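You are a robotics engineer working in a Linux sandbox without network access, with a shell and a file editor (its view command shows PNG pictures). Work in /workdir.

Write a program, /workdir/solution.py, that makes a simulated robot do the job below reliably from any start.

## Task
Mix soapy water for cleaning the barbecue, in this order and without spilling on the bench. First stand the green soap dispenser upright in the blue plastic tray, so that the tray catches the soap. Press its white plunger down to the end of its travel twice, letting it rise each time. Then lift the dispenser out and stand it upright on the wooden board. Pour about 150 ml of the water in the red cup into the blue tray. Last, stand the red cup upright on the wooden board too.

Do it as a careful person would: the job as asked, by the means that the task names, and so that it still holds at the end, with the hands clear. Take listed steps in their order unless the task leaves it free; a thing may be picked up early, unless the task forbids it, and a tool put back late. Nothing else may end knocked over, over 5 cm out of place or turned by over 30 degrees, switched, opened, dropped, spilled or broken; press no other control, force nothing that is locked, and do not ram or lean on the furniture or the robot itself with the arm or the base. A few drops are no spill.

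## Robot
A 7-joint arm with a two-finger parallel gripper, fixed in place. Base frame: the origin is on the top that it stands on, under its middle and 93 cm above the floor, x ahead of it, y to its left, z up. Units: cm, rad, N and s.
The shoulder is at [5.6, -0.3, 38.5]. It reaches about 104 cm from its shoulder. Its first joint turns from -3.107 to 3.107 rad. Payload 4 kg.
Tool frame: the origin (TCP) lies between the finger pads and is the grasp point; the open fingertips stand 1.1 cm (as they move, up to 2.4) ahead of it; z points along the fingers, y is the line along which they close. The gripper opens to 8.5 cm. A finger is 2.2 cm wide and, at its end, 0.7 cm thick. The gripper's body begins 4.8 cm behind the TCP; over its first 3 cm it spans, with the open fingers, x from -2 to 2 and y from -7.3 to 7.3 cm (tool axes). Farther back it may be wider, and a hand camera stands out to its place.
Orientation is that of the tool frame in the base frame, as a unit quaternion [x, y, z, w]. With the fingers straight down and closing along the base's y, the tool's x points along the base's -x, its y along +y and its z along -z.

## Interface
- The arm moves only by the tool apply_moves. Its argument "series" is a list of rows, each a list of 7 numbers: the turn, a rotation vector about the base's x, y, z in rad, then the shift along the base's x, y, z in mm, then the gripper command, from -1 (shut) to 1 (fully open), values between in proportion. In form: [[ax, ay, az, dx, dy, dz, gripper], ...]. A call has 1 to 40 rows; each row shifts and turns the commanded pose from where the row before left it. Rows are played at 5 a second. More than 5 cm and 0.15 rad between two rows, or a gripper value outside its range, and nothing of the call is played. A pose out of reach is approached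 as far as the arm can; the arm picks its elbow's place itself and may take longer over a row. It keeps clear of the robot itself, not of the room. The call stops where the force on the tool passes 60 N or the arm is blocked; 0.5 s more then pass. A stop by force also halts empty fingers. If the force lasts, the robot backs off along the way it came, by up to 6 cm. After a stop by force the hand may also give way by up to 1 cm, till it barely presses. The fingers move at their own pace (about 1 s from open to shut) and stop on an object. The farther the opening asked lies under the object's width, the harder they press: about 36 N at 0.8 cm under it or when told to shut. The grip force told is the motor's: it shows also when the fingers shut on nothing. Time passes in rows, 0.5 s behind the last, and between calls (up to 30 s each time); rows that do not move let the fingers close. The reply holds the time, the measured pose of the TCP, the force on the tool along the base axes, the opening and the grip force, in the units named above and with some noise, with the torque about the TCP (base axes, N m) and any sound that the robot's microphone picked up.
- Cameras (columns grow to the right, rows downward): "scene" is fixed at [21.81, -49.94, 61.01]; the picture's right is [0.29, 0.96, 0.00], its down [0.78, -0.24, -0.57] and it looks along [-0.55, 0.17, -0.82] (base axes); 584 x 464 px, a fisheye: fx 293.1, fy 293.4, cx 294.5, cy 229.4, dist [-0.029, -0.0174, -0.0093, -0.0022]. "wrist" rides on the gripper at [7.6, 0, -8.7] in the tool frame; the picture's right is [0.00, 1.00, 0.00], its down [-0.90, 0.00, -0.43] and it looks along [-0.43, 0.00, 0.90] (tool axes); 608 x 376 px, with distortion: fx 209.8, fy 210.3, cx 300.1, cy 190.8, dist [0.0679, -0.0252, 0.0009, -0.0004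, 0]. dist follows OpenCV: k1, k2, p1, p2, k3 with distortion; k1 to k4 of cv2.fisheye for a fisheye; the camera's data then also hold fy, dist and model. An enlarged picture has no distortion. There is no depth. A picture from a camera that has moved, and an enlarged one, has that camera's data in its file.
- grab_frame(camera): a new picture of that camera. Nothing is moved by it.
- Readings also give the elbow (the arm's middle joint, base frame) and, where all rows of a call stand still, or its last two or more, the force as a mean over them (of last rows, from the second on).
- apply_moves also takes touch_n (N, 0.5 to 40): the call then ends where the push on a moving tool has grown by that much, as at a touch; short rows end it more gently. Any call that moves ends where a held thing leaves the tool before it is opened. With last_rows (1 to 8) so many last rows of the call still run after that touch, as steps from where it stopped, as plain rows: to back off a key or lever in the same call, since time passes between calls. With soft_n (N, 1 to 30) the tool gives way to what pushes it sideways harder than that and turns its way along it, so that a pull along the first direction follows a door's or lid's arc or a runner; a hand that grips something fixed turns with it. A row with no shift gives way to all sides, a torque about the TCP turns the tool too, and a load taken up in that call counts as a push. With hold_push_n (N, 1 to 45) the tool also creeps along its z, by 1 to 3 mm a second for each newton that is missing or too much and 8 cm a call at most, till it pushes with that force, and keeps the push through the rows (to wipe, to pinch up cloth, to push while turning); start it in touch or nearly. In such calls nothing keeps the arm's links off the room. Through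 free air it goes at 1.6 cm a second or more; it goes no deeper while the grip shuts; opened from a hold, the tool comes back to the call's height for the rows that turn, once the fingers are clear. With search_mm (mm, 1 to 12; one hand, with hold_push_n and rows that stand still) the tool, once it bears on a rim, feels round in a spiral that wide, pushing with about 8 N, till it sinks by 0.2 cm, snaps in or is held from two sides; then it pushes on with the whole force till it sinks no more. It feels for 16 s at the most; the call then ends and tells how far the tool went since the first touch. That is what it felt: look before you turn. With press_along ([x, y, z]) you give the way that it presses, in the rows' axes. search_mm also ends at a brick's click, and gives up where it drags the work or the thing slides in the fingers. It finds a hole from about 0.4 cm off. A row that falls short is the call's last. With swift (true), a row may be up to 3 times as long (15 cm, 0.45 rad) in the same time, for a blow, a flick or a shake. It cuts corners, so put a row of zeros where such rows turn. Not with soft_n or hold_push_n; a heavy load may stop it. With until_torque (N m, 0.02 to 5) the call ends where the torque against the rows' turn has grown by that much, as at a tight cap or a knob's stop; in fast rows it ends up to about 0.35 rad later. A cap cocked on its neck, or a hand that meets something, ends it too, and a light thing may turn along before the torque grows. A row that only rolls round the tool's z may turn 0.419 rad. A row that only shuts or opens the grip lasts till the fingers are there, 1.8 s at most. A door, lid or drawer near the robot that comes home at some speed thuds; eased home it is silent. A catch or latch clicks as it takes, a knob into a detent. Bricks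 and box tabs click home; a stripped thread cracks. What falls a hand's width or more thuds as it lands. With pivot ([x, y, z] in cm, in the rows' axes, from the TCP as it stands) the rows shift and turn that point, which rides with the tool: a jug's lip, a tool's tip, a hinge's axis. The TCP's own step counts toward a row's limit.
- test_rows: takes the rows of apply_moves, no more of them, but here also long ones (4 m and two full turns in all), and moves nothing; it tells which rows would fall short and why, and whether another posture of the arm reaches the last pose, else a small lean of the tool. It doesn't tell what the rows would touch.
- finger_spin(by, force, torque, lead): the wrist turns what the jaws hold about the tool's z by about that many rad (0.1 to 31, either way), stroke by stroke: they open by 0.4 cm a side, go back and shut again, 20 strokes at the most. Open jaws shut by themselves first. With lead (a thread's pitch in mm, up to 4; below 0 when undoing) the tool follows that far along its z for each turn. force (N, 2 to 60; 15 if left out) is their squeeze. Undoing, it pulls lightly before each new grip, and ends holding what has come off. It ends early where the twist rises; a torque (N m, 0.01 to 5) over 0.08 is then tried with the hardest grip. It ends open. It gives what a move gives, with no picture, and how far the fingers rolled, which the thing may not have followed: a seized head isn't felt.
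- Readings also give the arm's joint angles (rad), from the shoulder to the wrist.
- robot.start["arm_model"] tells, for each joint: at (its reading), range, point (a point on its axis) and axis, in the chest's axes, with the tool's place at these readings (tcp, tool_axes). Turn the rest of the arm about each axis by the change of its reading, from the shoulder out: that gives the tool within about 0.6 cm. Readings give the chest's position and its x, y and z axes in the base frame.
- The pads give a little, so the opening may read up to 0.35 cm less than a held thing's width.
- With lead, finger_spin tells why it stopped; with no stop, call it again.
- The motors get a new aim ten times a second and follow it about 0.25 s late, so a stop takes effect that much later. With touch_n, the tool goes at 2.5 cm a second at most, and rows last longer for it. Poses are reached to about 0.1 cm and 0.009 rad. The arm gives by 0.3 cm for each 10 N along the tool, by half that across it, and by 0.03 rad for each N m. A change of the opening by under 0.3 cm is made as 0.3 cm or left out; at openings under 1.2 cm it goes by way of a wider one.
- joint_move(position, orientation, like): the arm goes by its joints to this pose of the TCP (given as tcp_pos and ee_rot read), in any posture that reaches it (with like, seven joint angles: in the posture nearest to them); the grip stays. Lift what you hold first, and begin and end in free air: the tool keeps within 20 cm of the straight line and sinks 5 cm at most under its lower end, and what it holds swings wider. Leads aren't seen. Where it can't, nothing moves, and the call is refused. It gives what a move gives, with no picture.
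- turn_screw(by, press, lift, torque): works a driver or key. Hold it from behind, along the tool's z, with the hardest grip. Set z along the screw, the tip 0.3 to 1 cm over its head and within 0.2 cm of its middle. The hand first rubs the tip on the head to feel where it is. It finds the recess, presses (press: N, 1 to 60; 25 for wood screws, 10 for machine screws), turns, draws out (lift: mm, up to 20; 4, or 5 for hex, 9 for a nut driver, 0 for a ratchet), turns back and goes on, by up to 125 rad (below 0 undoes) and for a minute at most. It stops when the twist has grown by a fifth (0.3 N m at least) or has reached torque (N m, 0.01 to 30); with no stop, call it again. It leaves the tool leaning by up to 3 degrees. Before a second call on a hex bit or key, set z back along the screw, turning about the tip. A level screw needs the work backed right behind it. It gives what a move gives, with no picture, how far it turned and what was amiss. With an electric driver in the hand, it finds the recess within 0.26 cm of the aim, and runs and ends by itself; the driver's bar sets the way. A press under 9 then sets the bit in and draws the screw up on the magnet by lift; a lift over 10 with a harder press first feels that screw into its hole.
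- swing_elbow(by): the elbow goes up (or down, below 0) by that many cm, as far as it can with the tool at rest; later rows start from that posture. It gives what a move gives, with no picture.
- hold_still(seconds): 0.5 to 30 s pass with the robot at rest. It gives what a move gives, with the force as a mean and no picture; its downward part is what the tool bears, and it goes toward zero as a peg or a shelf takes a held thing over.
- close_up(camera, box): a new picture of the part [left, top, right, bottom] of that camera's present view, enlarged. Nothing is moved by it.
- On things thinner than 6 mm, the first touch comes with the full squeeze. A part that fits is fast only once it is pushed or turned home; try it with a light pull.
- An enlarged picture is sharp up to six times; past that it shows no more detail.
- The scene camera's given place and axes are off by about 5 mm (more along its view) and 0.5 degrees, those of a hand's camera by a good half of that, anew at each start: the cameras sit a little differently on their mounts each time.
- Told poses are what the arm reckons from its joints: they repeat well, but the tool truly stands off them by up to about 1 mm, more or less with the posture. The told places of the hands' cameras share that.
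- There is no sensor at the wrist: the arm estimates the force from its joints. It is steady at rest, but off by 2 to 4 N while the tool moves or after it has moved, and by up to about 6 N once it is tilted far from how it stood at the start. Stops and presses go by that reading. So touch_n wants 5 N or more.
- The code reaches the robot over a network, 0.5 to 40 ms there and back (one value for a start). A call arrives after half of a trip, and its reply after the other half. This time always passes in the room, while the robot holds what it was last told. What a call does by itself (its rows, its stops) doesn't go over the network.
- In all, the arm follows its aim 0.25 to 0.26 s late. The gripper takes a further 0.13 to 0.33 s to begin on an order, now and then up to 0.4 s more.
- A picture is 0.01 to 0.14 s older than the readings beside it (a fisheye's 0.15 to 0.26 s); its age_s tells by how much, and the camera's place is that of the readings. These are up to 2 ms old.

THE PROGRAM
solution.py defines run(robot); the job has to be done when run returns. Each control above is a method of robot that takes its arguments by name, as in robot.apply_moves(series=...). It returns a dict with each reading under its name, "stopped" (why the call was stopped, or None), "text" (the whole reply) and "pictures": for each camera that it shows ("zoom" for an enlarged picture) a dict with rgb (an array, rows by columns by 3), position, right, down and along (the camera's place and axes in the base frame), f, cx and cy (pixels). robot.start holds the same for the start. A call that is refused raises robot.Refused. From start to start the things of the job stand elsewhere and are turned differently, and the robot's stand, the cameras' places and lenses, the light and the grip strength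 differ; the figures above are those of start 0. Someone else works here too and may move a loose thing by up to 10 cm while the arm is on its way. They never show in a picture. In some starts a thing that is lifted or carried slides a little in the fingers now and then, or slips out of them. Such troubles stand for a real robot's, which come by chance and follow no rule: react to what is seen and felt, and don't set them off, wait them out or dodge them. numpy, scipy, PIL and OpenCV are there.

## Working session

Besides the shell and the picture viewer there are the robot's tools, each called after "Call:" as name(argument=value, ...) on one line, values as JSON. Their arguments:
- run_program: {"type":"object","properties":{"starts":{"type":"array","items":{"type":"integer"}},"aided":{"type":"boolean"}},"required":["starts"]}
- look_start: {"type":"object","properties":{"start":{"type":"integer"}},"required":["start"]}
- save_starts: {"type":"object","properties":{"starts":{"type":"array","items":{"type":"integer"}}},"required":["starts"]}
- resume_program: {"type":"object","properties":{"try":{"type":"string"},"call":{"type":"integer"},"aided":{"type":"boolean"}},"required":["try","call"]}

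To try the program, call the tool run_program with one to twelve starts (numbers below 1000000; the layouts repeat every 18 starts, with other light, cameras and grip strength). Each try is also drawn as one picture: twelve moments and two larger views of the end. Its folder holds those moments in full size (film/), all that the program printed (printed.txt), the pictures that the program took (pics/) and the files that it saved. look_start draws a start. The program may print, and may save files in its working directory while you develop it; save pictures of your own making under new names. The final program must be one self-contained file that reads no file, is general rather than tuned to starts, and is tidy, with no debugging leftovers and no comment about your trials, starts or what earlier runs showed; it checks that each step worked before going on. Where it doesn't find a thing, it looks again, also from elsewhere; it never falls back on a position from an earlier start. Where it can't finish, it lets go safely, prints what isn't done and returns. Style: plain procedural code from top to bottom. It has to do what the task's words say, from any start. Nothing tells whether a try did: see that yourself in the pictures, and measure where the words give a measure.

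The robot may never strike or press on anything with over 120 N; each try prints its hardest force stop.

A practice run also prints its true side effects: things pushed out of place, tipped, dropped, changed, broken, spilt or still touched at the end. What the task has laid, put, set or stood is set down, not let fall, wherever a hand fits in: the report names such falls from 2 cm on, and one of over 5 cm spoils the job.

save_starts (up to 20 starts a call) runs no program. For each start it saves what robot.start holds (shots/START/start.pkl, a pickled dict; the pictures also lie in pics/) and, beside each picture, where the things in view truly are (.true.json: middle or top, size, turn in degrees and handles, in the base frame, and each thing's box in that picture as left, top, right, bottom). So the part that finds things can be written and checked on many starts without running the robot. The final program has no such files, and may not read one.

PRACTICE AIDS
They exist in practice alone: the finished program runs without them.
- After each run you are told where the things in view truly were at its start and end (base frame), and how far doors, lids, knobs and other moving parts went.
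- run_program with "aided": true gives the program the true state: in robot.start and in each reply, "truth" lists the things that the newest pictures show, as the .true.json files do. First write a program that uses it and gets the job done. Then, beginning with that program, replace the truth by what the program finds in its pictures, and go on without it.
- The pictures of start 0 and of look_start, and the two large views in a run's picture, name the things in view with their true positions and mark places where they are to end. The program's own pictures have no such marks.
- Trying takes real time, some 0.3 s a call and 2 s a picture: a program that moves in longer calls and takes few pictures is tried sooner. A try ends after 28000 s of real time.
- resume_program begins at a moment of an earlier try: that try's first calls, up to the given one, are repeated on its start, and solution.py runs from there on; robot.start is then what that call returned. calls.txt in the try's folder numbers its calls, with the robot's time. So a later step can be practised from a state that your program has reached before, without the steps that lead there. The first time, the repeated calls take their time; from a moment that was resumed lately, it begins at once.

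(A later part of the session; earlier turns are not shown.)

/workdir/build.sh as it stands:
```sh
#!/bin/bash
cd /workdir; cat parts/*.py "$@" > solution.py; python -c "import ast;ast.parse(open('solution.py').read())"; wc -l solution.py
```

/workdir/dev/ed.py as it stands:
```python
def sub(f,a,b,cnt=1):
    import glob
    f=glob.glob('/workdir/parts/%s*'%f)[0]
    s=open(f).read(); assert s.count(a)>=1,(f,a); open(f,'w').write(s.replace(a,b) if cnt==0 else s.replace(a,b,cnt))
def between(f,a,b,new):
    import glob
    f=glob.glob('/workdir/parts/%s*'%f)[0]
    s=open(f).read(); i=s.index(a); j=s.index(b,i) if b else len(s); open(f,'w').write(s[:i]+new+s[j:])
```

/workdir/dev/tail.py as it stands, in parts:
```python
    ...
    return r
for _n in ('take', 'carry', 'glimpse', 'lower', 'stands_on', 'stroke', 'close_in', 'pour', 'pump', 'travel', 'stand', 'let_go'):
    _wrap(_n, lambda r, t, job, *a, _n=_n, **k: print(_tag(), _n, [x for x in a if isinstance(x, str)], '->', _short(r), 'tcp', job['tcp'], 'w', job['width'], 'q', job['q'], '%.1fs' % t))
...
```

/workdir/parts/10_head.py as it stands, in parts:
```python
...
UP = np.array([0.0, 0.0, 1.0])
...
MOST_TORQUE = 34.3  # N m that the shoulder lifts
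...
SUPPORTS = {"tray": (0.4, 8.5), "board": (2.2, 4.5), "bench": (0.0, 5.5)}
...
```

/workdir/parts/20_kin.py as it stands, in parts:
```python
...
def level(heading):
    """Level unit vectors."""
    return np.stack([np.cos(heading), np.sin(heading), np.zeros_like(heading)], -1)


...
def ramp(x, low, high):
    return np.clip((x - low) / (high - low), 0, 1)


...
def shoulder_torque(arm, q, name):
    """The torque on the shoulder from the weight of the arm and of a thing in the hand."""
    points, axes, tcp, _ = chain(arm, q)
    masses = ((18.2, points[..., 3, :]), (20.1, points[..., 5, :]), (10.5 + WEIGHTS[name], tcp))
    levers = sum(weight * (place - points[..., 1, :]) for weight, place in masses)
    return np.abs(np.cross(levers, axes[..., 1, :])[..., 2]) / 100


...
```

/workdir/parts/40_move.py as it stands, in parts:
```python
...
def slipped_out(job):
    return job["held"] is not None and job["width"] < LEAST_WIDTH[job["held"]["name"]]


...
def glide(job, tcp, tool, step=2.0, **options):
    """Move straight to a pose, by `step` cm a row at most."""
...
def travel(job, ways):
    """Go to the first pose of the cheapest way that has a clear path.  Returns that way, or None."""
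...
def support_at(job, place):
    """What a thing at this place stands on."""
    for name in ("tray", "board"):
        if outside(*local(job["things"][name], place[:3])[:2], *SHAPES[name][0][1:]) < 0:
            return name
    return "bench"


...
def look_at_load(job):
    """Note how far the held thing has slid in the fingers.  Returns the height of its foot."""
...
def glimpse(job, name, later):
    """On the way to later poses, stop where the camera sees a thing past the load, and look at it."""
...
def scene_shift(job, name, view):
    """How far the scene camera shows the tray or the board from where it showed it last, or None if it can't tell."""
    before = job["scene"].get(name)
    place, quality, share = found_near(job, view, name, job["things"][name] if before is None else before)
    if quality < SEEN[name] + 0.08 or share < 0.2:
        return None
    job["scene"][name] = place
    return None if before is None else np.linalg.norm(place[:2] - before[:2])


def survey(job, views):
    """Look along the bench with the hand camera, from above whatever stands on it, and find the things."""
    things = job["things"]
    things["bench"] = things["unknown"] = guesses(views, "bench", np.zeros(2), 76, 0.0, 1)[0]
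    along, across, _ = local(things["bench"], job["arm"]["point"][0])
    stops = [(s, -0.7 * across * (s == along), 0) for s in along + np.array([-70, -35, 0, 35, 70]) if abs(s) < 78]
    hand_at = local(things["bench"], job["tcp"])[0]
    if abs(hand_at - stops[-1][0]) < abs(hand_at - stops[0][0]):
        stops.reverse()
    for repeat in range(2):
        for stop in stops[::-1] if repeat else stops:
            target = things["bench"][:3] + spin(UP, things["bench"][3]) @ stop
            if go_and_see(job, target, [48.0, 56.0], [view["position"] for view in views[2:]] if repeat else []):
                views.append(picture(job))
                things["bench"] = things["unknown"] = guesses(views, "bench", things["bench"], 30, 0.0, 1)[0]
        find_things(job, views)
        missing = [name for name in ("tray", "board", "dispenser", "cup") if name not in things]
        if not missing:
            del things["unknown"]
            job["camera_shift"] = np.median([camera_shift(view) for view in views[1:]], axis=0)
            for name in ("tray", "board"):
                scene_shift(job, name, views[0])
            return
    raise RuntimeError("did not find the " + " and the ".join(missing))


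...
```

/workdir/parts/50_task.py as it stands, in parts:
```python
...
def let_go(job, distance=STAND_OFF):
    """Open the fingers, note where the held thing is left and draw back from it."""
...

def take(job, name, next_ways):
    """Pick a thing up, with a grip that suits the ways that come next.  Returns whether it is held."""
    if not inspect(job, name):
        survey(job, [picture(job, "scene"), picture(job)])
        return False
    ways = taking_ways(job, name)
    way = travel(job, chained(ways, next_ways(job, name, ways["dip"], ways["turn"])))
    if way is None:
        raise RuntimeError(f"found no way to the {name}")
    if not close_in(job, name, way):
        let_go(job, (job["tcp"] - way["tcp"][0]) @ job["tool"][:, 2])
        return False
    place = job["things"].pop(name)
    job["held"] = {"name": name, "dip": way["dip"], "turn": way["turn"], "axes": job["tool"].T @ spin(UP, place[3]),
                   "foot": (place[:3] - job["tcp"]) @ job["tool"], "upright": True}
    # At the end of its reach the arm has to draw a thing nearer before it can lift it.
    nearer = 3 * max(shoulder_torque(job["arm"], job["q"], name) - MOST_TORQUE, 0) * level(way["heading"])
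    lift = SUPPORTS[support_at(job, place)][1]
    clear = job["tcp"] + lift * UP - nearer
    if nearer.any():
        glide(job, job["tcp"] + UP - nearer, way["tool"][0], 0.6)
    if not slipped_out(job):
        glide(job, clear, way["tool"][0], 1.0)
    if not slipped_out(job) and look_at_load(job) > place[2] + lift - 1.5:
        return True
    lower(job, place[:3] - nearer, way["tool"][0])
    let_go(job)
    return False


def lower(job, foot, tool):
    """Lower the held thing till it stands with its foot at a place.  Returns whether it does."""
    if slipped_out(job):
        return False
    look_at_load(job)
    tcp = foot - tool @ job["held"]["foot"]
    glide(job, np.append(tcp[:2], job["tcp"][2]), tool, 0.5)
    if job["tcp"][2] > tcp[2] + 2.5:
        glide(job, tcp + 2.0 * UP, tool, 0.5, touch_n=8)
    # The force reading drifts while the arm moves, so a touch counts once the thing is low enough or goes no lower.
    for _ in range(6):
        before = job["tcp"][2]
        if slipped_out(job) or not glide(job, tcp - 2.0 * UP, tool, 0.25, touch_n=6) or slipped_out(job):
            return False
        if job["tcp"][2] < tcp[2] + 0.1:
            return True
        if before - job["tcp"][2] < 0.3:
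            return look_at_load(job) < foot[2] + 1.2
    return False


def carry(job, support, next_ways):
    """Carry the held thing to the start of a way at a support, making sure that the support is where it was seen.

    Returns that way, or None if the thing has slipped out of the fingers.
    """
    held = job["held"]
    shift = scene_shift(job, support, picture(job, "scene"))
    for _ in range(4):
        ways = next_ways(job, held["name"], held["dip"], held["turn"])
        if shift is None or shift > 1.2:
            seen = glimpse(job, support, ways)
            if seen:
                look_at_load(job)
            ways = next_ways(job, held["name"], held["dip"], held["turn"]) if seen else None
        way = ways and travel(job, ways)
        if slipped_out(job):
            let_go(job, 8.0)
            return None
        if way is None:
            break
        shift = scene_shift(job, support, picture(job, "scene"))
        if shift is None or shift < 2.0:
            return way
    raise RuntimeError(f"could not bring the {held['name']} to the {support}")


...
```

View /tmp/m.png

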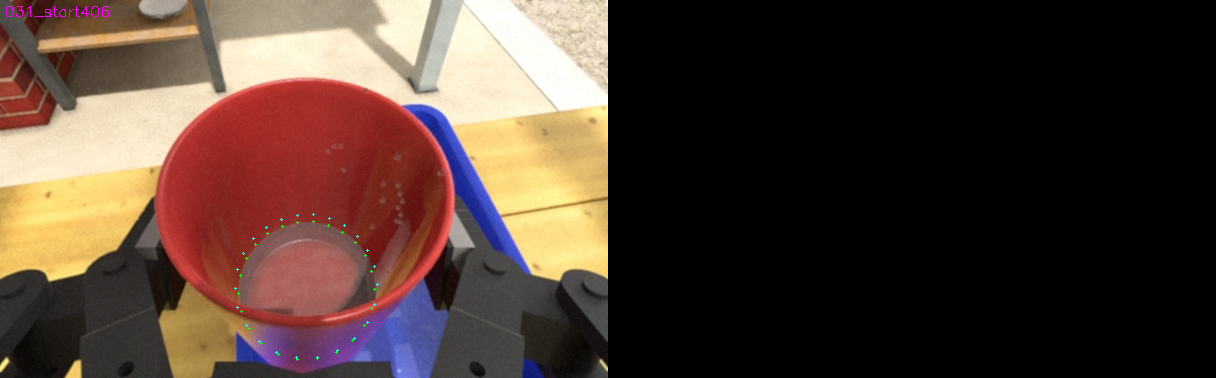

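```bash
cd /workdir && for r in runs/030_* runs/031_*; do echo -n "$r: "; grep -E "water|tip " $r/debug.txt | sed -E 's/^\[[^]]*\] //; s/ true tilt None//' | tr '\n' ';'; echo; done; cat runs/031_start406/printed.txt
```

```text
runs/030_start360: water 201 lean -0;tip 73.0;water 53 lean 0;
runs/030_start361: water 200 lean 1;tip 71.5;water 58 lean 0;
runs/030_start363: water 205 lean 2;tip 69.2;water 63 lean 0;
runs/030_start367: water 204 lean 0;tip 71.3;water 57 lean 0;
runs/030_start368: water 207 lean 1;tip 70.0;water 66 lean -0;
runs/030_start369: water 207 lean -1;tip 71.7;water 53 lean 0;
runs/030_start374: water 204 lean -1;tip 72.7;water 56 lean -0;
runs/030_start375: water 207 lean -1;tip 71.8;water 56 lean 1;
runs/030_start378: water 205 lean 1;tip 70.3;water 63 lean -1;
runs/030_start379: water 208 lean 1;tip 70.1;water 68 lean 0;
runs/030_start385: water 207 lean 1;tip 70.6;water 60 lean -0;
runs/030_start386: water 200 lean 2;tip 70.9;water 53 lean 2;
runs/031_start398: water 202 lean -0;tip 72.9;water 50 lean -0;
runs/031_start400: water 205 lean 1;tip 71.5;water 56 lean -2;
runs/031_start401: water 198 lean -0;tip 73.8;water 43 lean -0;
runs/031_start402: Stopped: could not bring the dispenser to the board. Not done: stand the dispenser on the board; pour the water into the tray; stand the cup on the board.;
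runs/031_start406: water 207 lean -1;tip 72.8;water 42 lean 0;
runs/031_start407: water 196 lean -0;tip 74.6;water 42 lean -0;
runs/031_start408: Stopped: did not find the cup. Not done: stand the dispenser in the tray; press its plunger twice; stand the dispenser on the board; pour the water into the tray; stand the cup on the board.;
runs/031_start409: water 208 lean 1;tip 70.2;water 62 lean 1;
runs/031_start412: water 202 lean 1;tip 71.8;water 53 lean -0;
runs/031_start413: water 202 lean 1;tip 72.0;water 56 lean -0;
runs/031_start426: water 207 lean 1;tip 71.3;water 60 lean 4;
runs/031_start427: water 201 lean -0;tip 73.2;water 52 lean 1;
Poured about 164 of 207 ml.
All steps are done.
```

```bash
cd /workdir/dev && python - <<'E'
from ed import *
sub('40','''    stops = [(s, -0.7 * across * (s == along), 0) for s in along + np.array([-70, -35, 0, 35, 70]) if abs(s) < 78]
''','''    first, last = np.clip([along - 90, along + 90], -66, 66)
    stops = [(s, -0.7 * across * ramp(abs(s - along), 30, 15), 0)
             for s in np.linspace(first, last, int(np.ceil((last - first) / 33)) + 1)]
''')
between('50','''    # At the end of its reach the arm has to draw''','''def lower(''','''    height = place[2] + SUPPORTS[support_at(job, place)][1]
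    if lift(job, height, way):
        return True
    lower(job, np.append((job["tcp"] + job["tool"] @ job["held"]["foot"])[:2], place[2]), way["tool"][0])
    let_go(job)
    return False


''')
sub('50','''def take(job, name, next_ways):''','''def lift(job, height, way):
    """Lift the held thing's foot to a height.  Returns whether it is seen there.

    At the end of its reach the arm has to draw the thing nearer before it can lift it.
    """
    held, tool = job["held"], way["tool"][0]
    nearer = 3 * max(shoulder_torque(job["arm"], job["q"], held["name"]) - MOST_TORQUE, 0)
    top = height - (tool @ held["foot"])[2]
    for _ in range(4):
        if nearer:
            glide(job, job["tcp"] + UP - nearer * level(way["heading"]), tool, 0.6)
        if not slipped_out(job):
            glide(job, np.append(job["tcp"][:2], top), tool, 1.0)
        if slipped_out(job) or job["tcp"][2] > top - 0.8:
            break
        nearer = 2.0
    return not slipped_out(job) and look_at_load(job) > height - 1.5


def take(job, name, next_ways):''')
between('50','''        if shift is None or shift > 1.2:
            seen''','''        if slipped_out(job):
            let_go(job, 8.0)''','''        if (shift is None or shift > 1.2) and glimpse(job, support, ways):
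            look_at_load(job)
            ways = next_ways(job, held["name"], held["dip"], held["turn"])
        way = travel(job, ways)
''')
E
grep -n "glimpse\|scene" ../runs/031_start402/debug.txt | cut -c1-200; sed -n '/^def carry/,/^def stands_on/p' ../parts/50_task.py
```

```text
7:[ 18  26.3s] scene tray None
8:[ 18  26.3s] scene board None
19:[ 38  57.5s] scene tray 0.0
21:[ 46  67.6s] scene tray 0.0
47:[ 94 141.1s] scene board None
54:[112 166.4s] glimpse ['board'] -> False tcp [ -2.64 -62.91  14.  ] w 7.43 q [-1.66  1.05  0.03  2.11 -0.06 -1.12 -0.03] 4.0s
def carry(job, support, next_ways):
    """Carry the held thing to the start of a way at a support, making sure that the support is where it was seen.

    Returns that way, or None if the thing has slipped out of the fingers.
    """
    held = job["held"]
    shift = scene_shift(job, support, picture(job, "scene"))
    for _ in range(4):
        ways = next_ways(job, held["name"], held["dip"], held["turn"])
        if (shift is None or shift > 1.2) and glimpse(job, support, ways):
            look_at_load(job)
            ways = next_ways(job, held["name"], held["dip"], held["turn"])
        way = travel(job, ways)
        if slipped_out(job):
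            let_go(job, 8.0)
            return None
        if way is None:
            break
        shift = scene_shift(job, support, picture(job, "scene"))
        if shift is None or shift < 2.0:
            return way
    raise RuntimeError(f"could not bring the {held['name']} to the {support}")


def stands_on(job, name, support):
```

```bash
cd /workdir && for r in runs/026_* runs/029_* runs/030_* runs/031_*; do grep -E "MOVED|look .* m([3-9]|[1-9][0-9])\.|scene (tray|board) ([2-9]|[1-9][0-9])\." $r/debug.txt | sed "s|^|${r#runs/} |" | cut -c1-130; done | head -50; grep -E "look boar" runs/031_start402/debug.txt
```

```text
026_start304 [ 68  99.5s] look tray@(49.8,-41.7) q0.85 s1.00 m0.4 MOVED disp@(51.5,-43.6)
026_start304 [143 212.8s] look boar@(76.9,-69.3) q0.44 s1.00 m1.8 MOVED disp@(71.3,-60.0)
026_start304 [229 347.5s] look boar@(76.8,-69.4) q0.40 s0.92 m0.1 MOVED cup@(64.0,-70.8)
026_start305 [ 98 164.4s] look boar@(27.3,-11.1) q0.55 s0.45 m0.7 MOVED tray@(55.3,10.2)
026_start305 [169 271.6s] look tray@(55.2,11.0) q0.95 s1.00 m0.5 MOVED disp@(52.0,10.9)
026_start305 [231 368.8s] look boar@(27.5,-10.5) q0.52 s0.70 m0.7 MOVED disp@(25.1,-0.1)
026_start305 [241 385.1s] look cup@(95.9,-13.9) q0.89 s1.00 m0.6 MOVED bott@(119.8,-21.7)
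026_start305 [297 465.6s] look boar@(27.9,-10.9) q0.56 s0.93 m0.6 MOVED cup@(28.4,-16.0)
026_start305 [300 469.7s] look boar@(27.9,-10.8) q0.55 s0.70 m0.1 MOVED disp@(25.3,-0.4)
026_start307 [ 64 107.7s] look boar@(66.8,69.7) q0.47 s0.60 m1.0 MOVED tray@(25.4,53.4)
026_start307 [140 224.5s] look tray@(25.4,53.5) q0.91 s1.00 m0.4 MOVED disp@(23.3,50.6)
026_start307 [207 323.0s] look boar@(65.3,69.4) q0.51 s1.00 m0.0 MOVED disp@(53.2,71.4)
026_start307 [279 432.7s] look boar@(65.1,69.4) q0.52 s0.69 m0.5 MOVED cup@(55.7,60.3)
026_start307 [281 434.8s] look boar@(65.1,69.4) q0.52 s1.00 m0.1 MOVED disp@(53.2,71.5)
026_start308 [ 50  76.8s] look tray@(49.1,-39.2) q0.96 s1.00 m0.2 MOVED disp@(51.2,-36.6)
026_start308 [111 172.6s] look boar@(73.0,-65.5) q0.46 s0.78 m0.5 MOVED disp@(77.4,-61.6)
026_start308 [167 259.6s] look boar@(73.2,-65.7) q0.47 s1.00 m0.3 MOVED cup@(61.9,-60.7)
026_start308 [170 262.7s] look boar@(72.9,-65.6) q0.49 s0.74 m0.3 MOVED disp@(77.4,-61.6)
026_start309 [ 53  82.1s] look boar@(103.5,8.3) q0.31 s0.15 UNSEEN MOVED tray@(57.4,8.2)
026_start309 [ 98 151.9s] look tray@(58.1,8.8) q0.97 s1.00 m0.9 MOVED disp@(54.3,6.9)
026_start309 [163 253.8s] look boar@(102.5,8.3) q0.43 s1.00 m1.0 MOVED disp@(95.8,17.8)
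026_start309 [223 359.8s] look boar@(102.5,8.4) q0.39 s0.75 m0.1 MOVED cup@(98.3,1.9)
026_start309 [225 362.3s] look boar@(102.5,8.2) q0.42 s1.00 m0.2 MOVED disp@(95.7,17.8)
026_start310 [ 50  74.9s] look tray@(28.3,53.4) q0.75 s1.00 m0.4 MOVED disp@(25.8,55.6)
026_start310 [113 174.2s] look boar@(57.9,73.1) q0.44 s1.00 m0.4 MOVED disp@(59.0,62.4)
026_start310 [182 295.1s] look boar@(57.7,73.0) q0.43 s0.81 m0.2 MOVED cup@(52.6,79.1)
026_start310 [185 298.7s] look boar@(57.8,73.1) q0.42 s0.85 m0.2 MOVED disp@(58.9,62.5)
026_start311 [ 45  69.2s] look boar@(54.5,69.7) q0.35 s1.00 m0.3 MOVED tray@(25.5,47.0)
026_start311 [ 73 111.8s] look tray@(25.5,47.1) q0.75 s1.00 m0.1 MOVED disp@(27.4,44.5)
026_start311 [142 223.7s] look boar@(54.2,69.1) q0.48 s1.00 m0.7 MOVED disp@(55.2,58.8)
026_start311 [148 232.9s] look cup@(4.7,45.8) q0.89 s1.00 m0.3 MOVED disp@(51.6,56.9)
026_start311 [194 313.0s] look cup@(53.8,74.8) q0.94 s1.00 m0.2 MOVED disp@(55.3,59.0)
026_start311 [194 313.0s] look boar@(54.4,69.3) q0.39 s0.78 m0.2 MOVED disp@(55.3,59.0) MOVED cup@(53.8,74.8)
026_start311 [197 316.8s] look boar@(54.3,69.3) q0.48 s1.00 m0.1 MOVED disp@(55.4,59.0)
029_start312 [ 62  91.2s] look tray@(8.8,-42.4) q0.92 s1.00 m0.6 MOVED disp@(12.4,-40.9)
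029_start312 [125 188.0s] look boar@(10.8,-84.9) q0.40 s1.00 m0.7 MOVED disp@(19.5,-79.0)
029_start312 [191 287.7s] look boar@(10.6,-84.5) q0.38 s0.68 m0.7 MOVED cup@(1.3,-90.3)
029_start312 [193 289.9s] look boar@(10.6,-84.6) q0.44 s1.00 m0.2 MOVED disp@(19.6,-78.9)
029_start313 [ 57  88.1s] look tray@(28.4,13.9) q0.94 s1.00 m0.4 MOVED disp@(25.8,17.0)
029_start313 [123 185.7s] look boar@(17.0,-35.8) q0.54 s0.82 m0.5 MOVED disp@(6.2,-33.8)
029_start313 [196 297.3s] look boar@(17.2,-35.9) q0.50 s1.00 m0.4 MOVED cup@(22.9,-37.0)
029_start313 [200 302.7s] look boar@(16.9,-35.9) q0.54 s0.80 m0.3 MOVED disp@(6.1,-33.9)
029_start314 [ 72 103.3s] look tray@(45.9,25.3) q0.80 s1.00 m0.1 MOVED disp@(43.4,27.6)
029_start314 [131 192.0s] look boar@(84.4,23.2) q0.49 s1.00 m0.3 MOVED disp@(78.7,12.9)
029_start314 [184 280.1s] look boar@(84.1,23.2) q0.38 s0.59 m0.3 MOVED cup@(93.6,29.7)
029_start314 [186 282.8s] look boar@(84.1,23.2) q0.48 s0.78 m0.0 MOVED disp@(78.6,13.0)
029_start315 [ 94 133.3s] look tray@(28.1,19.1) q0.89 s1.00 m0.9 MOVED disp@(29.2,21.6)
029_start315 [177 256.6s] look boar@(21.4,-38.2) q0.49 s0.74 m0.5 MOVED disp@(17.4,-48.5)
029_start315 [259 379.6s] look boar@(21.5,-37.6) q0.47 s0.91 m0.6 MOVED cup@(23.2,-32.7)
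029_start315 [263 384.7s] look boar@(21.6,-37.8) q0.48 s0.72 m0.2 MOVED disp@(17.7,-48.1)
[104 155.9s] look boar@(11.5,-84.7) q0.17 s0.20 UNSEEN 
[107 159.6s] look boar@(11.5,-84.7) q0.18 s0.28 UNSEEN 
[112 166.4s] look boar@(11.5,-84.7) q0.32 s0.17 UNSEEN 
```

```bash
cd /workdir && for r in runs/026_* runs/029_* runs/030_* runs/031_*; do grep -E "look [^M]* m([3-9]|[1-9][0-9])\.[0-9]|scene (tray|board) ([2-9]|[1-9][0-9])\.[0-9]" $r/debug.txt | sed "s|^|${r#runs/} |" | cut -c1-90; done | head -50; echo; for r in runs/026_* runs/029_* runs/030_* runs/031_*; do grep -E "UNSEEN" $r/debug.txt | sed "s|^|${r#runs/} |" | cut -c1-90; done | head -40
```

```text
030_start363 [ 35  53.0s] scene tray 7.4
030_start363 [ 41  59.9s] look tray@(59.1,1.6) q0.95 s0.43 m7.1 
030_start378 [ 37  61.5s] look disp@(10.4,36.4) q0.65 s0.77 m6.5 
030_start386 [149 234.0s] scene board 2.1

026_start304 [ 45  67.7s] look tray@(49.8,-41.5) q0.98 s0.08 UNSEEN 
026_start305 [ 52  86.9s] look tray@(55.1,10.4) q0.84 s0.06 UNSEEN 
026_start305 [ 52  86.9s] look boar@(27.6,-10.5) q0.00 s0.00 UNSEEN 
026_start307 [ 99 164.0s] look tray@(25.4,53.4) q1.00 s0.04 UNSEEN 
026_start309 [ 53  82.1s] look boar@(103.5,8.3) q0.31 s0.15 UNSEEN MOVED tray@(57.4,8.2)
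029_start312 [104 156.8s] look boar@(10.6,-84.2) q0.63 s0.14 UNSEEN 
029_start314 [ 43  63.8s] look tray@(45.9,25.3) q0.99 s0.08 UNSEEN 
029_start315 [142 206.3s] look boar@(21.4,-38.3) q0.62 s0.15 UNSEEN 
029_start316 [ 61  93.5s] look tray@(48.8,25.0) q0.99 s0.18 UNSEEN 
029_start316 [ 69 104.0s] look tray@(48.8,25.0) q0.98 s0.16 UNSEEN 
029_start316 [144 222.8s] look boar@(83.2,12.0) q0.62 s0.17 UNSEEN 
029_start316 [150 231.6s] look boar@(83.2,12.0) q0.72 s0.15 UNSEEN 
029_start319 [ 43  68.9s] look boar@(31.0,-1.2) q0.00 s0.00 UNSEEN MOVED tray@(76.8,4.2)
029_start320 [124 195.6s] look boar@(3.1,-37.0) q0.55 s0.13 UNSEEN 
030_start360 [ 63 101.3s] look tray@(25.6,-12.7) q0.39 s0.00 UNSEEN 
030_start360 [ 63 101.3s] look boar@(18.1,-54.6) q0.00 s0.00 UNSEEN 
030_start363 [161 248.9s] look tray@(59.4,1.9) q0.95 s0.15 UNSEEN 
030_start363 [161 248.9s] look boar@(105.0,9.0) q0.46 s0.28 UNSEEN 
030_start368 [144 216.8s] look boar@(84.0,22.4) q0.65 s0.19 UNSEEN 
030_start378 [ 61  95.5s] look boar@(18.4,-54.9) q0.00 s0.00 UNSEEN MOVED tray@(25.4,-11.7
031_start400 [ 44  66.4s] look boar@(57.7,73.1) q0.43 s0.18 UNSEEN MOVED tray@(28.0,53.1)
031_start402 [104 155.9s] look boar@(11.5,-84.7) q0.17 s0.20 UNSEEN 
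031_start402 [107 159.6s] look boar@(11.5,-84.7) q0.18 s0.28 UNSEEN 
031_start402 [112 166.4s] look boar@(11.5,-84.7) q0.32 s0.17 UNSEEN 
```

```bash
cd /workdir/dev && python - <<'E'
from ed import *
sub('40','''    job["scene"][name] = place
    return None if before is None else np.linalg.norm(place[:2] - before[:2])
''','''    job["scene"][name] = place
    if before is None:
        return None
    shift = np.linalg.norm(place[:2] - before[:2])
    if shift > 3:
        job["things"][name] = place.copy()
    return shift
''')
sub('50','''    """Carry the held thing to the start of a way at a support, making sure that the support is where it was seen.
''','''    """Carry the held thing to the start of a way at a support, looking whether the support is still in its place.
''')
E
sed -i "s/for _n in ('take', /for _n in ('lift', 'take', /" tail.py; cd .. && ./build.sh dev/tail.py && cd dev && cat reg.py | head -40; OMP_NUM_THREADS=1 timeout 500 python fake.py "[(i,0) for i in (0,6,12,13)]" 2>&1 | tail -20
```

```text
1508 solution.py
"""Survey regression on logged views."""
from lib import *
import os, multiprocessing as mp
def one(run):
    L=load(run); vs=[]
    for v in L['views']:
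        if 'tray' in v['things']: break
        vs.append(v)
    else: return None
    job={'things':{'bench':v['things']['bench']}}; views=[x['view'] for x in vs]
    find_things(job,views); o={}
    for n in ('tray','board','dispenser','cup'):
        t=next((true_place(x,n) for x in vs[::-1] if NAMES[n] in x['truth']),None)
        if t is None: continue
        p=job['things'].get(n)
        o[n]=99 if p is None else np.linalg.norm((p-t)[:2])
    return run,o
if __name__=='__main__':
    runs=[r for r in sorted(os.listdir('/workdir/runs')) if r[:3]>=sys.argv[1] and os.path.exists('/workdir/runs/%s/log.pkl'%r)]
    R=[r for r in mp.Pool(2).map(one,runs) if r]
    for n in ('tray','board','dispenser','cup'):
        e=np.array([o[n] for _,o in R if n in o]); print(n,len(e),np.percentile(e,[50,90,100]),[(r,round(o[n],1)) for r,o in R if o.get(n,0)>1.2])
  0 L 0 s0  ok | t7.1 c1.8 p1.2 t3.7 c1.2 t4.0 c2.1 c1.4 | 42/-1 33/83 | pmax 76.3 mv 23 rad 8.0 hi 13 edge -6 cm 278 t16
  6 L 6 s0  ok | t2.3 c1.1 p0.5 t2.0 c0.7 t3.2 c2.2 c0.5 | 33/32 27/5 | pmax 1.1 mv 17 rad 6.8 hi 9 edge -4 cm 238 t10
 12 L12 s0  ok | t3.7 c1.0 p1.2 t2.7 c1.5 t6.0 c2.4 c0.8 | 22/-68 33/-57 | pmax 97.0 mv 24 rad 9.2 hi 9 edge -3 cm 313 t10
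 13 L13 s0  ok | t2.6 c0.7 p0.1 t2.1 c1.7 t3.6 c2.4 c0.9 | 27/-59 27/-23 | pmax 101.1 mv 20 rad 5.3 hi 9 edge -7 cm 184 t11
```

Call:
run_program(starts=[432,433,435,437,438,441,444,445,446,449,456,462])

```text
start 432: the program ran to its end; ended at 341 s after 224 calls; force stops 0; side effects: none; picture: runs/032_start432/film.png
truly, at the start (base frame, cm): dish soap dispenser middle [5.4, 32.6, 6.6], turned -31.0 degrees; blue plastic tray middle [25.7, -12.6, 2.8], turned -171.0 degrees; dish soap pump middle [4.8, 31.5, 16.5], slid to -0.0 (shut 0.0, open 1.3); wooden board middle [18.2, -54.5, 1.1], turned -151.0 degrees; plastic cup middle [16.7, 28.0, 5.0], turned 10.0 degrees
truly, at the end (base frame, cm): dish soap dispenser middle [30.3, -54.2, 8.8], turned 61.0 degrees; blue plastic tray middle [25.7, -12.6, 2.8], turned -171.0 degrees; dish soap pump middle [31.3, -54.8, 18.7], slid to -0.0 (shut 0.0, open 1.3); wooden board middle [18.2, -54.5, 1.1], turned -151.0 degrees; plastic cup middle [11.3, -52.2, 7.2], turned -112.0 degrees
truly, parts that move: dish soap pump slides from 0 (shut) to 13 (open) mm: -0 at the start, -0 to 13 on the way, -0 at the end
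stop 109 stopped in row 9: the held thing left th
Poured about 164 of 207 ml.
All steps are done.

start 433: the program ran to its end; ended at 285 s after 181 calls; force stops 0; side effects: none; picture: runs/032_start433/film.png
truly, at the start (base frame, cm): dish soap dispenser middle [21.1, 31.6, 6.6], turned 127.0 degrees; blue plastic tray middle [25.2, 53.4, 2.8], turned -124.0 degrees; dish soap pump middle [22.1, 32.4, 16.5], slid to -0.0 (shut 0.0, open 1.3); wooden board middle [64.8, 69.2, 1.1], turned 18.0 degrees; plastic cup middle [5.1, 36.8, 5.0], turned 118.0 degrees
truly, at the end (base frame, cm): dish soap dispenser middle [66.1, 63.5, 8.8], turned 86.0 degrees; blue plastic tray middle [25.3, 53.4, 2.8], turned -124.0 degrees; dish soap pump middle [67.4, 63.4, 18.7], slid to -0.0 (shut 0.0, open 1.3); wooden board middle [64.8, 69.2, 1.1], turned 18.0 degrees; plastic cup middle [52.7, 71.1, 7.2], turned -33.0 degrees
truly, parts that move: dish soap pump slides from 0 (shut) to 13 (open) mm: -0 at the start, -0 to 13 on the way, -0 at the end; top bench drawer slides from 0 (shut) to 330 (open) mm: 0 at the start, 0 to 0 on the way, 0 at the end
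Poured about 155 of 198 ml.
All steps are done.

start 435: the program ran to its end; ended at 284 s after 192 calls; force stops 0; side effects: none; picture: runs/032_start435/film.png
truly, at the start (base frame, cm): dish soap dispenser middle [32.7, 12.1, 6.6], turned 105.0 degrees; blue plastic tray middle [58.2, 8.8, 2.8], turned -153.0 degrees; dish soap pump middle [33.9, 12.4, 16.5], slid to -0.0 (shut 0.0, open 1.3); wooden board middle [102.3, 8.3, 1.1], turned -78.0 degrees; plastic cup middle [15.0, 31.7, 5.0], turned -56.0 degrees; washing-up liquid middle [5.0, 32.3, 11.3], turned 90.0 degrees
truly, at the end (base frame, cm): dish soap dispenser middle [95.1, 18.5, 8.8], turned 156.0 degrees; blue plastic tray middle [58.2, 8.8, 2.8], turned -153.0 degrees; dish soap pump middle [95.6, 19.6, 18.7], slid to -0.0 (shut 0.0, open 1.3); wooden board middle [102.3, 8.3, 1.1], turned -78.0 degrees; plastic cup middle [98.6, 2.1, 7.2], turned 114.0 degrees
truly, parts that move: dish soap pump slides from 0 (shut) to 13 (open) mm: -0 at the start, -0 to 13 on the way, -0 at the end
Poured about 156 of 197 ml.
All steps are done.

start 437: the program ran to its end; ended at 290 s after 186 calls; force stops 0; side effects: none; picture: runs/032_start437/film.png
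truly, at the start (base frame, cm): dish soap dispenser middle [46.4, 30.5, 6.6], turned -164.0 degrees; blue plastic tray middle [25.5, 46.9, 2.8], turned 128.0 degrees; dish soap pump middle [46.0, 31.7, 16.5], slid to -0.0 (shut 0.0, open 1.3); wooden board middle [54.4, 69.1, 1.1], turned 94.0 degrees; plastic cup middle [4.9, 45.9, 5.0], turned 33.0 degrees
truly, at the end (base frame, cm): dish soap dispenser middle [54.8, 58.1, 8.8], turned 165.0 degrees; blue plastic tray middle [25.5, 46.9, 2.8], turned 128.0 degrees; dish soap pump middle [55.1, 59.3, 18.7], slid to -0.0 (shut 0.0, open 1.3); wooden board middle [54.4, 69.1, 1.1], turned 94.0 degrees; plastic cup middle [47.9, 79.9, 7.2], turned -73.0 degrees
truly, parts that move: dish soap pump slides from 0 (shut) to 13 (open) mm: -0 at the start, -0 to 13 on the way, -0 at the end
Poured about 143 of 202 ml.
All steps are done.

start 438: the program ran to its end; ended at 329 s after 217 calls; force stops 0; side effects: none; picture: runs/032_start438/film.png
truly, at the start (base frame, cm): dish soap dispenser middle [5.7, -24.3, 6.6], turned -68.0 degrees; blue plastic tray middle [8.9, -42.6, 2.8], turned 11.0 degrees; dish soap pump middle [4.6, -24.8, 16.5], slid to -0.0 (shut 0.0, open 1.3); wooden board middle [11.0, -84.4, 1.1], turned -150.0 degrees; plastic cup middle [33.7, 1.1, 5.0], turned -74.0 degrees
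truly, at the end (base frame, cm): dish soap dispenser middle [20.8, -79.3, 8.8], turned -13.0 degrees; blue plastic tray middle [8.9, -42.6, 2.8], turned 11.0 degrees; dish soap pump middle [20.5, -80.5, 18.7], slid to -0.0 (shut 0.0, open 1.3); wooden board middle [11.0, -84.4, 1.1], turned -150.0 degrees; plastic cup middle [1.7, -90.4, 7.2], turned 115.0 degrees
truly, parts that move: dish soap pump slides from 0 (shut) to 13 (open) mm: -0 at the start, -0 to 13 on the way, -0 at the end; left grill knob turns from 0 (shut) to 180 (open) degrees: 0 at the start, 0 to 0 on the way, 0 at the end
Poured about 141 of 197 ml.
All steps are done.

start 441: the program ran to its end; ended at 338 s after 223 calls; force stops 0; side effects: none; picture: runs/032_start441/film.png
truly, at the start (base frame, cm): dish soap dispenser middle [0.6, 33.3, 6.6], turned 52.0 degrees; blue plastic tray middle [28.0, 19.1, 2.8], turned -100.0 degrees; dish soap pump middle [1.6, 32.5, 16.5], slid to -0.0 (shut 0.0, open 1.3); wooden board middle [21.2, -37.8, 1.1], turned 70.0 degrees; plastic cup middle [14.9, 49.5, 5.0], turned 111.0 degrees; washing-up liquid middle [25.0, 66.9, 11.3], turned 0.0 degrees
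truly, at the end (base frame, cm): dish soap dispenser middle [24.5, -27.3, 8.8], turned -70.0 degrees; blue plastic tray middle [28.0, 19.1, 2.8], turned -100.0 degrees; dish soap pump middle [23.3, -27.7, 18.7], slid to -0.0 (shut 0.0, open 1.3); wooden board middle [21.2, -37.8, 1.1], turned 70.0 degrees; plastic cup middle [17.3, -48.8, 7.2], turned -164.0 degrees
truly, parts that move: dish soap pump slides from 0 (shut) to 13 (open) mm: -0 at the start, -0 to 13 on the way, -0 at the end
Poured about 146 of 201 ml.
All steps are done.

start 444: the program ran to its end; ended at 328 s after 215 calls; force stops 0; side effects: none; picture: runs/032_start444/film.png
truly, at the start (base frame, cm): dish soap dispenser middle [98.8, 14.6, 6.6], turned 11.0 degrees; blue plastic tray middle [68.8, 10.6, 2.8], turned -91.0 degrees; dish soap pump middle [99.0, 13.4, 16.5], slid to -0.0 (shut 0.0, open 1.3); wooden board middle [34.0, -3.0, 1.1], turned 56.0 degrees; plastic cup middle [104.2, -9.8, 5.0], turned -20.0 degrees
truly, at the end (base frame, cm): dish soap dispenser middle [27.7, -12.0, 8.8], turned -98.0 degrees; blue plastic tray middle [68.9, 10.6, 2.8], turned -92.0 degrees; dish soap pump middle [26.5, -11.9, 18.7], slid to -0.0 (shut 0.0, open 1.3); wooden board middle [34.0, -3.0, 1.1], turned 56.0 degrees; plastic cup middle [37.1, 1.3, 7.2], turned -81.0 degrees
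truly, parts that move: dish soap pump slides from 0 (shut) to 13 (open) mm: -0 at the start, -0 to 13 on the way, -0 at the end; top bench drawer slides from 0 (shut) to 330 (open) mm: 0 at the start, 0 to 0 on the way, 0 at the end
Poured about 147 of 200 ml.
All steps are done.

start 445: the program ran to its end; ended at 313 s after 207 calls; force stops 0; side effects: none; picture: runs/032_start445/film.png
truly, at the start (base frame, cm): dish soap dispenser middle [95.8, 15.3, 6.6], turned 31.0 degrees; blue plastic tray middle [76.9, 3.9, 2.8], turned 127.0 degrees; dish soap pump middle [96.4, 14.2, 16.5], slid to -0.0 (shut 0.0, open 1.3); wooden board middle [31.0, -1.1, 1.1], turned 108.0 degrees; plastic cup middle [99.4, -7.2, 5.0], turned 27.0 degrees
truly, at the end (base frame, cm): dish soap dispenser middle [34.3, -11.8, 8.8], turned -25.0 degrees; blue plastic tray middle [76.9, 3.9, 2.8], turned 127.0 degrees; dish soap pump middle [33.7, -12.9, 18.7], slid to -0.0 (shut 0.0, open 1.3); wooden board middle [31.0, -1.1, 1.1], turned 108.0 degrees; plastic cup middle [27.9, 8.8, 7.2], turned -162.0 degrees
truly, parts that move: dish soap pump slides from 0 (shut) to 13 (open) mm: -0 at the start, -0 to 13 on the way, -0 at the end; top bench drawer slides from 0 (shut) to 330 (open) mm: 0 at the start, 0 to 0 on the way, 0 at the end
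Poured about 148 of 198 ml.
All steps are done.

start 446: the program ran to its end; ended at 397 s after 265 calls; force stops 0; side effects: none; picture: runs/032_start446/film.png
truly, at the start (base frame, cm): dish soap dispenser middle [20.2, 34.2, 6.6], turned -167.0 degrees; blue plastic tray middle [28.9, 13.7, 2.8], turned -175.0 degrees; dish soap pump middle [19.9, 35.4, 16.5], slid to -0.0 (shut 0.0, open 1.3); wooden board middle [3.2, -36.3, 1.1], turned 111.0 degrees; plastic cup middle [18.5, 45.7, 5.0], turned 62.0 degrees; washing-up liquid middle [25.0, 65.2, 11.3], turned 0.0 degrees
truly, at the end (base frame, cm): dish soap dispenser middle [-1.1, -26.4, 8.8], turned -27.0 degrees; blue plastic tray middle [28.9, 13.7, 2.8], turned -175.0 degrees; dish soap pump middle [-1.7, -27.6, 18.7], slid to -0.0 (shut 0.0, open 1.3); wooden board middle [3.2, -36.3, 1.1], turned 111.0 degrees; plastic cup middle [7.4, -46.7, 7.2], turned -111.0 degrees
truly, parts that move: dish soap pump slides from 0 (shut) to 13 (open) mm: -0 at the start, -0 to 13 on the way, -0 at the end
Poured about 160 of 200 ml.
All steps are done.

start 449: the program ran to its end; ended at 321 s after 210 calls; force stops 0; side effects: none; picture: runs/032_start449/film.png
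truly, at the start (base frame, cm): dish soap dispenser middle [90.1, 2.2, 6.6], turned 119.0 degrees; blue plastic tray middle [55.3, 10.4, 2.8], turned -179.0 degrees; dish soap pump middle [91.2, 2.8, 16.5], slid to -0.0 (shut 0.0, open 1.3); wooden board middle [27.8, -10.5, 1.1], turned -80.0 degrees; plastic cup middle [95.5, -13.7, 5.0], turned 130.0 degrees
truly, at the end (base frame, cm): dish soap dispenser middle [25.9, 0.3, 8.8], turned 122.0 degrees; blue plastic tray middle [55.3, 10.4, 2.8], turned -179.0 degrees; dish soap pump middle [26.9, 0.9, 18.7], slid to -0.0 (shut 0.0, open 1.3); wooden board middle [27.8, -10.5, 1.1], turned -80.0 degrees; plastic cup middle [33.8, -14.9, 7.2], turned -11.0 degrees
truly, parts that move: dish soap pump slides from 0 (shut) to 13 (open) mm: -0 at the start, -0 to 13 on the way, -0 at the end
Poured about 147 of 197 ml.
All steps are done.

start 456: the program ran to its end; ended at 411 s after 266 calls; force stops 0; side effects: none; picture: runs/032_start456/film.png
truly, at the start (base frame, cm): dish soap dispenser middle [5.7, -24.3, 6.6], turned -68.0 degrees; blue plastic tray middle [8.9, -42.6, 2.8], turned 11.0 degrees; dish soap pump middle [4.6, -24.8, 16.5], slid to -0.0 (shut 0.0, open 1.3); wooden board middle [11.0, -84.4, 1.1], turned -150.0 degrees; plastic cup middle [33.7, 1.1, 5.0], turned -74.0 degrees
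truly, at the end (base frame, cm): dish soap dispenser middle [20.0, -78.3, 8.8], turned -13.0 degrees; blue plastic tray middle [8.9, -42.6, 2.8], turned 11.0 degrees; dish soap pump middle [19.7, -79.5, 18.7], slid to -0.0 (shut 0.0, open 1.3); wooden board middle [11.0, -84.4, 1.1], turned -150.0 degrees; plastic cup middle [1.7, -90.1, 7.2], turned 119.0 degrees
truly, parts that move: dish soap pump slides from 0 (shut) to 13 (open) mm: -0 at the start, -0 to 13 on the way, -0 at the end; left grill knob turns from 0 (shut) to 180 (open) degrees: 0 at the start, 0 to 0 on the way, 0 at the end
stop 67 the held thing left the tool; the comman
Poured about 151 of 204 ml.
All steps are done.

start 462: the program ran to its end; ended at 353 s after 231 calls; force stops 0; side effects: none; picture: runs/032_start462/film.png
truly, at the start (base frame, cm): dish soap dispenser middle [98.8, 14.6, 6.6], turned 12.0 degrees; blue plastic tray middle [68.8, 10.6, 2.8], turned -91.0 degrees; dish soap pump middle [99.0, 13.4, 16.5], slid to -0.0 (shut 0.0, open 1.3); wooden board middle [34.0, -3.0, 1.1], turned 56.0 degrees; plastic cup middle [104.2, -9.8, 5.0], turned -20.0 degrees
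truly, at the end (base frame, cm): dish soap dispenser middle [27.8, -12.2, 8.8], turned -78.0 degrees; blue plastic tray middle [68.8, 10.6, 2.8], turned -91.0 degrees; dish soap pump middle [26.6, -12.5, 18.7], slid to -0.0 (shut 0.0, open 1.3); wooden board middle [34.0, -3.0, 1.1], turned 56.0 degrees; plastic cup middle [37.5, 1.3, 7.2], turned -81.0 degrees
truly, parts that move: dish soap pump slides from 0 (shut) to 13 (open) mm: -0 at the start, -0 to 13 on the way, -0 at the end; top bench drawer slides from 0 (shut) to 330 (open) mm: 0 at the start, 0 to 0 on the way, 0 at the end
Poured about 153 of 205 ml.
All steps are done.
```

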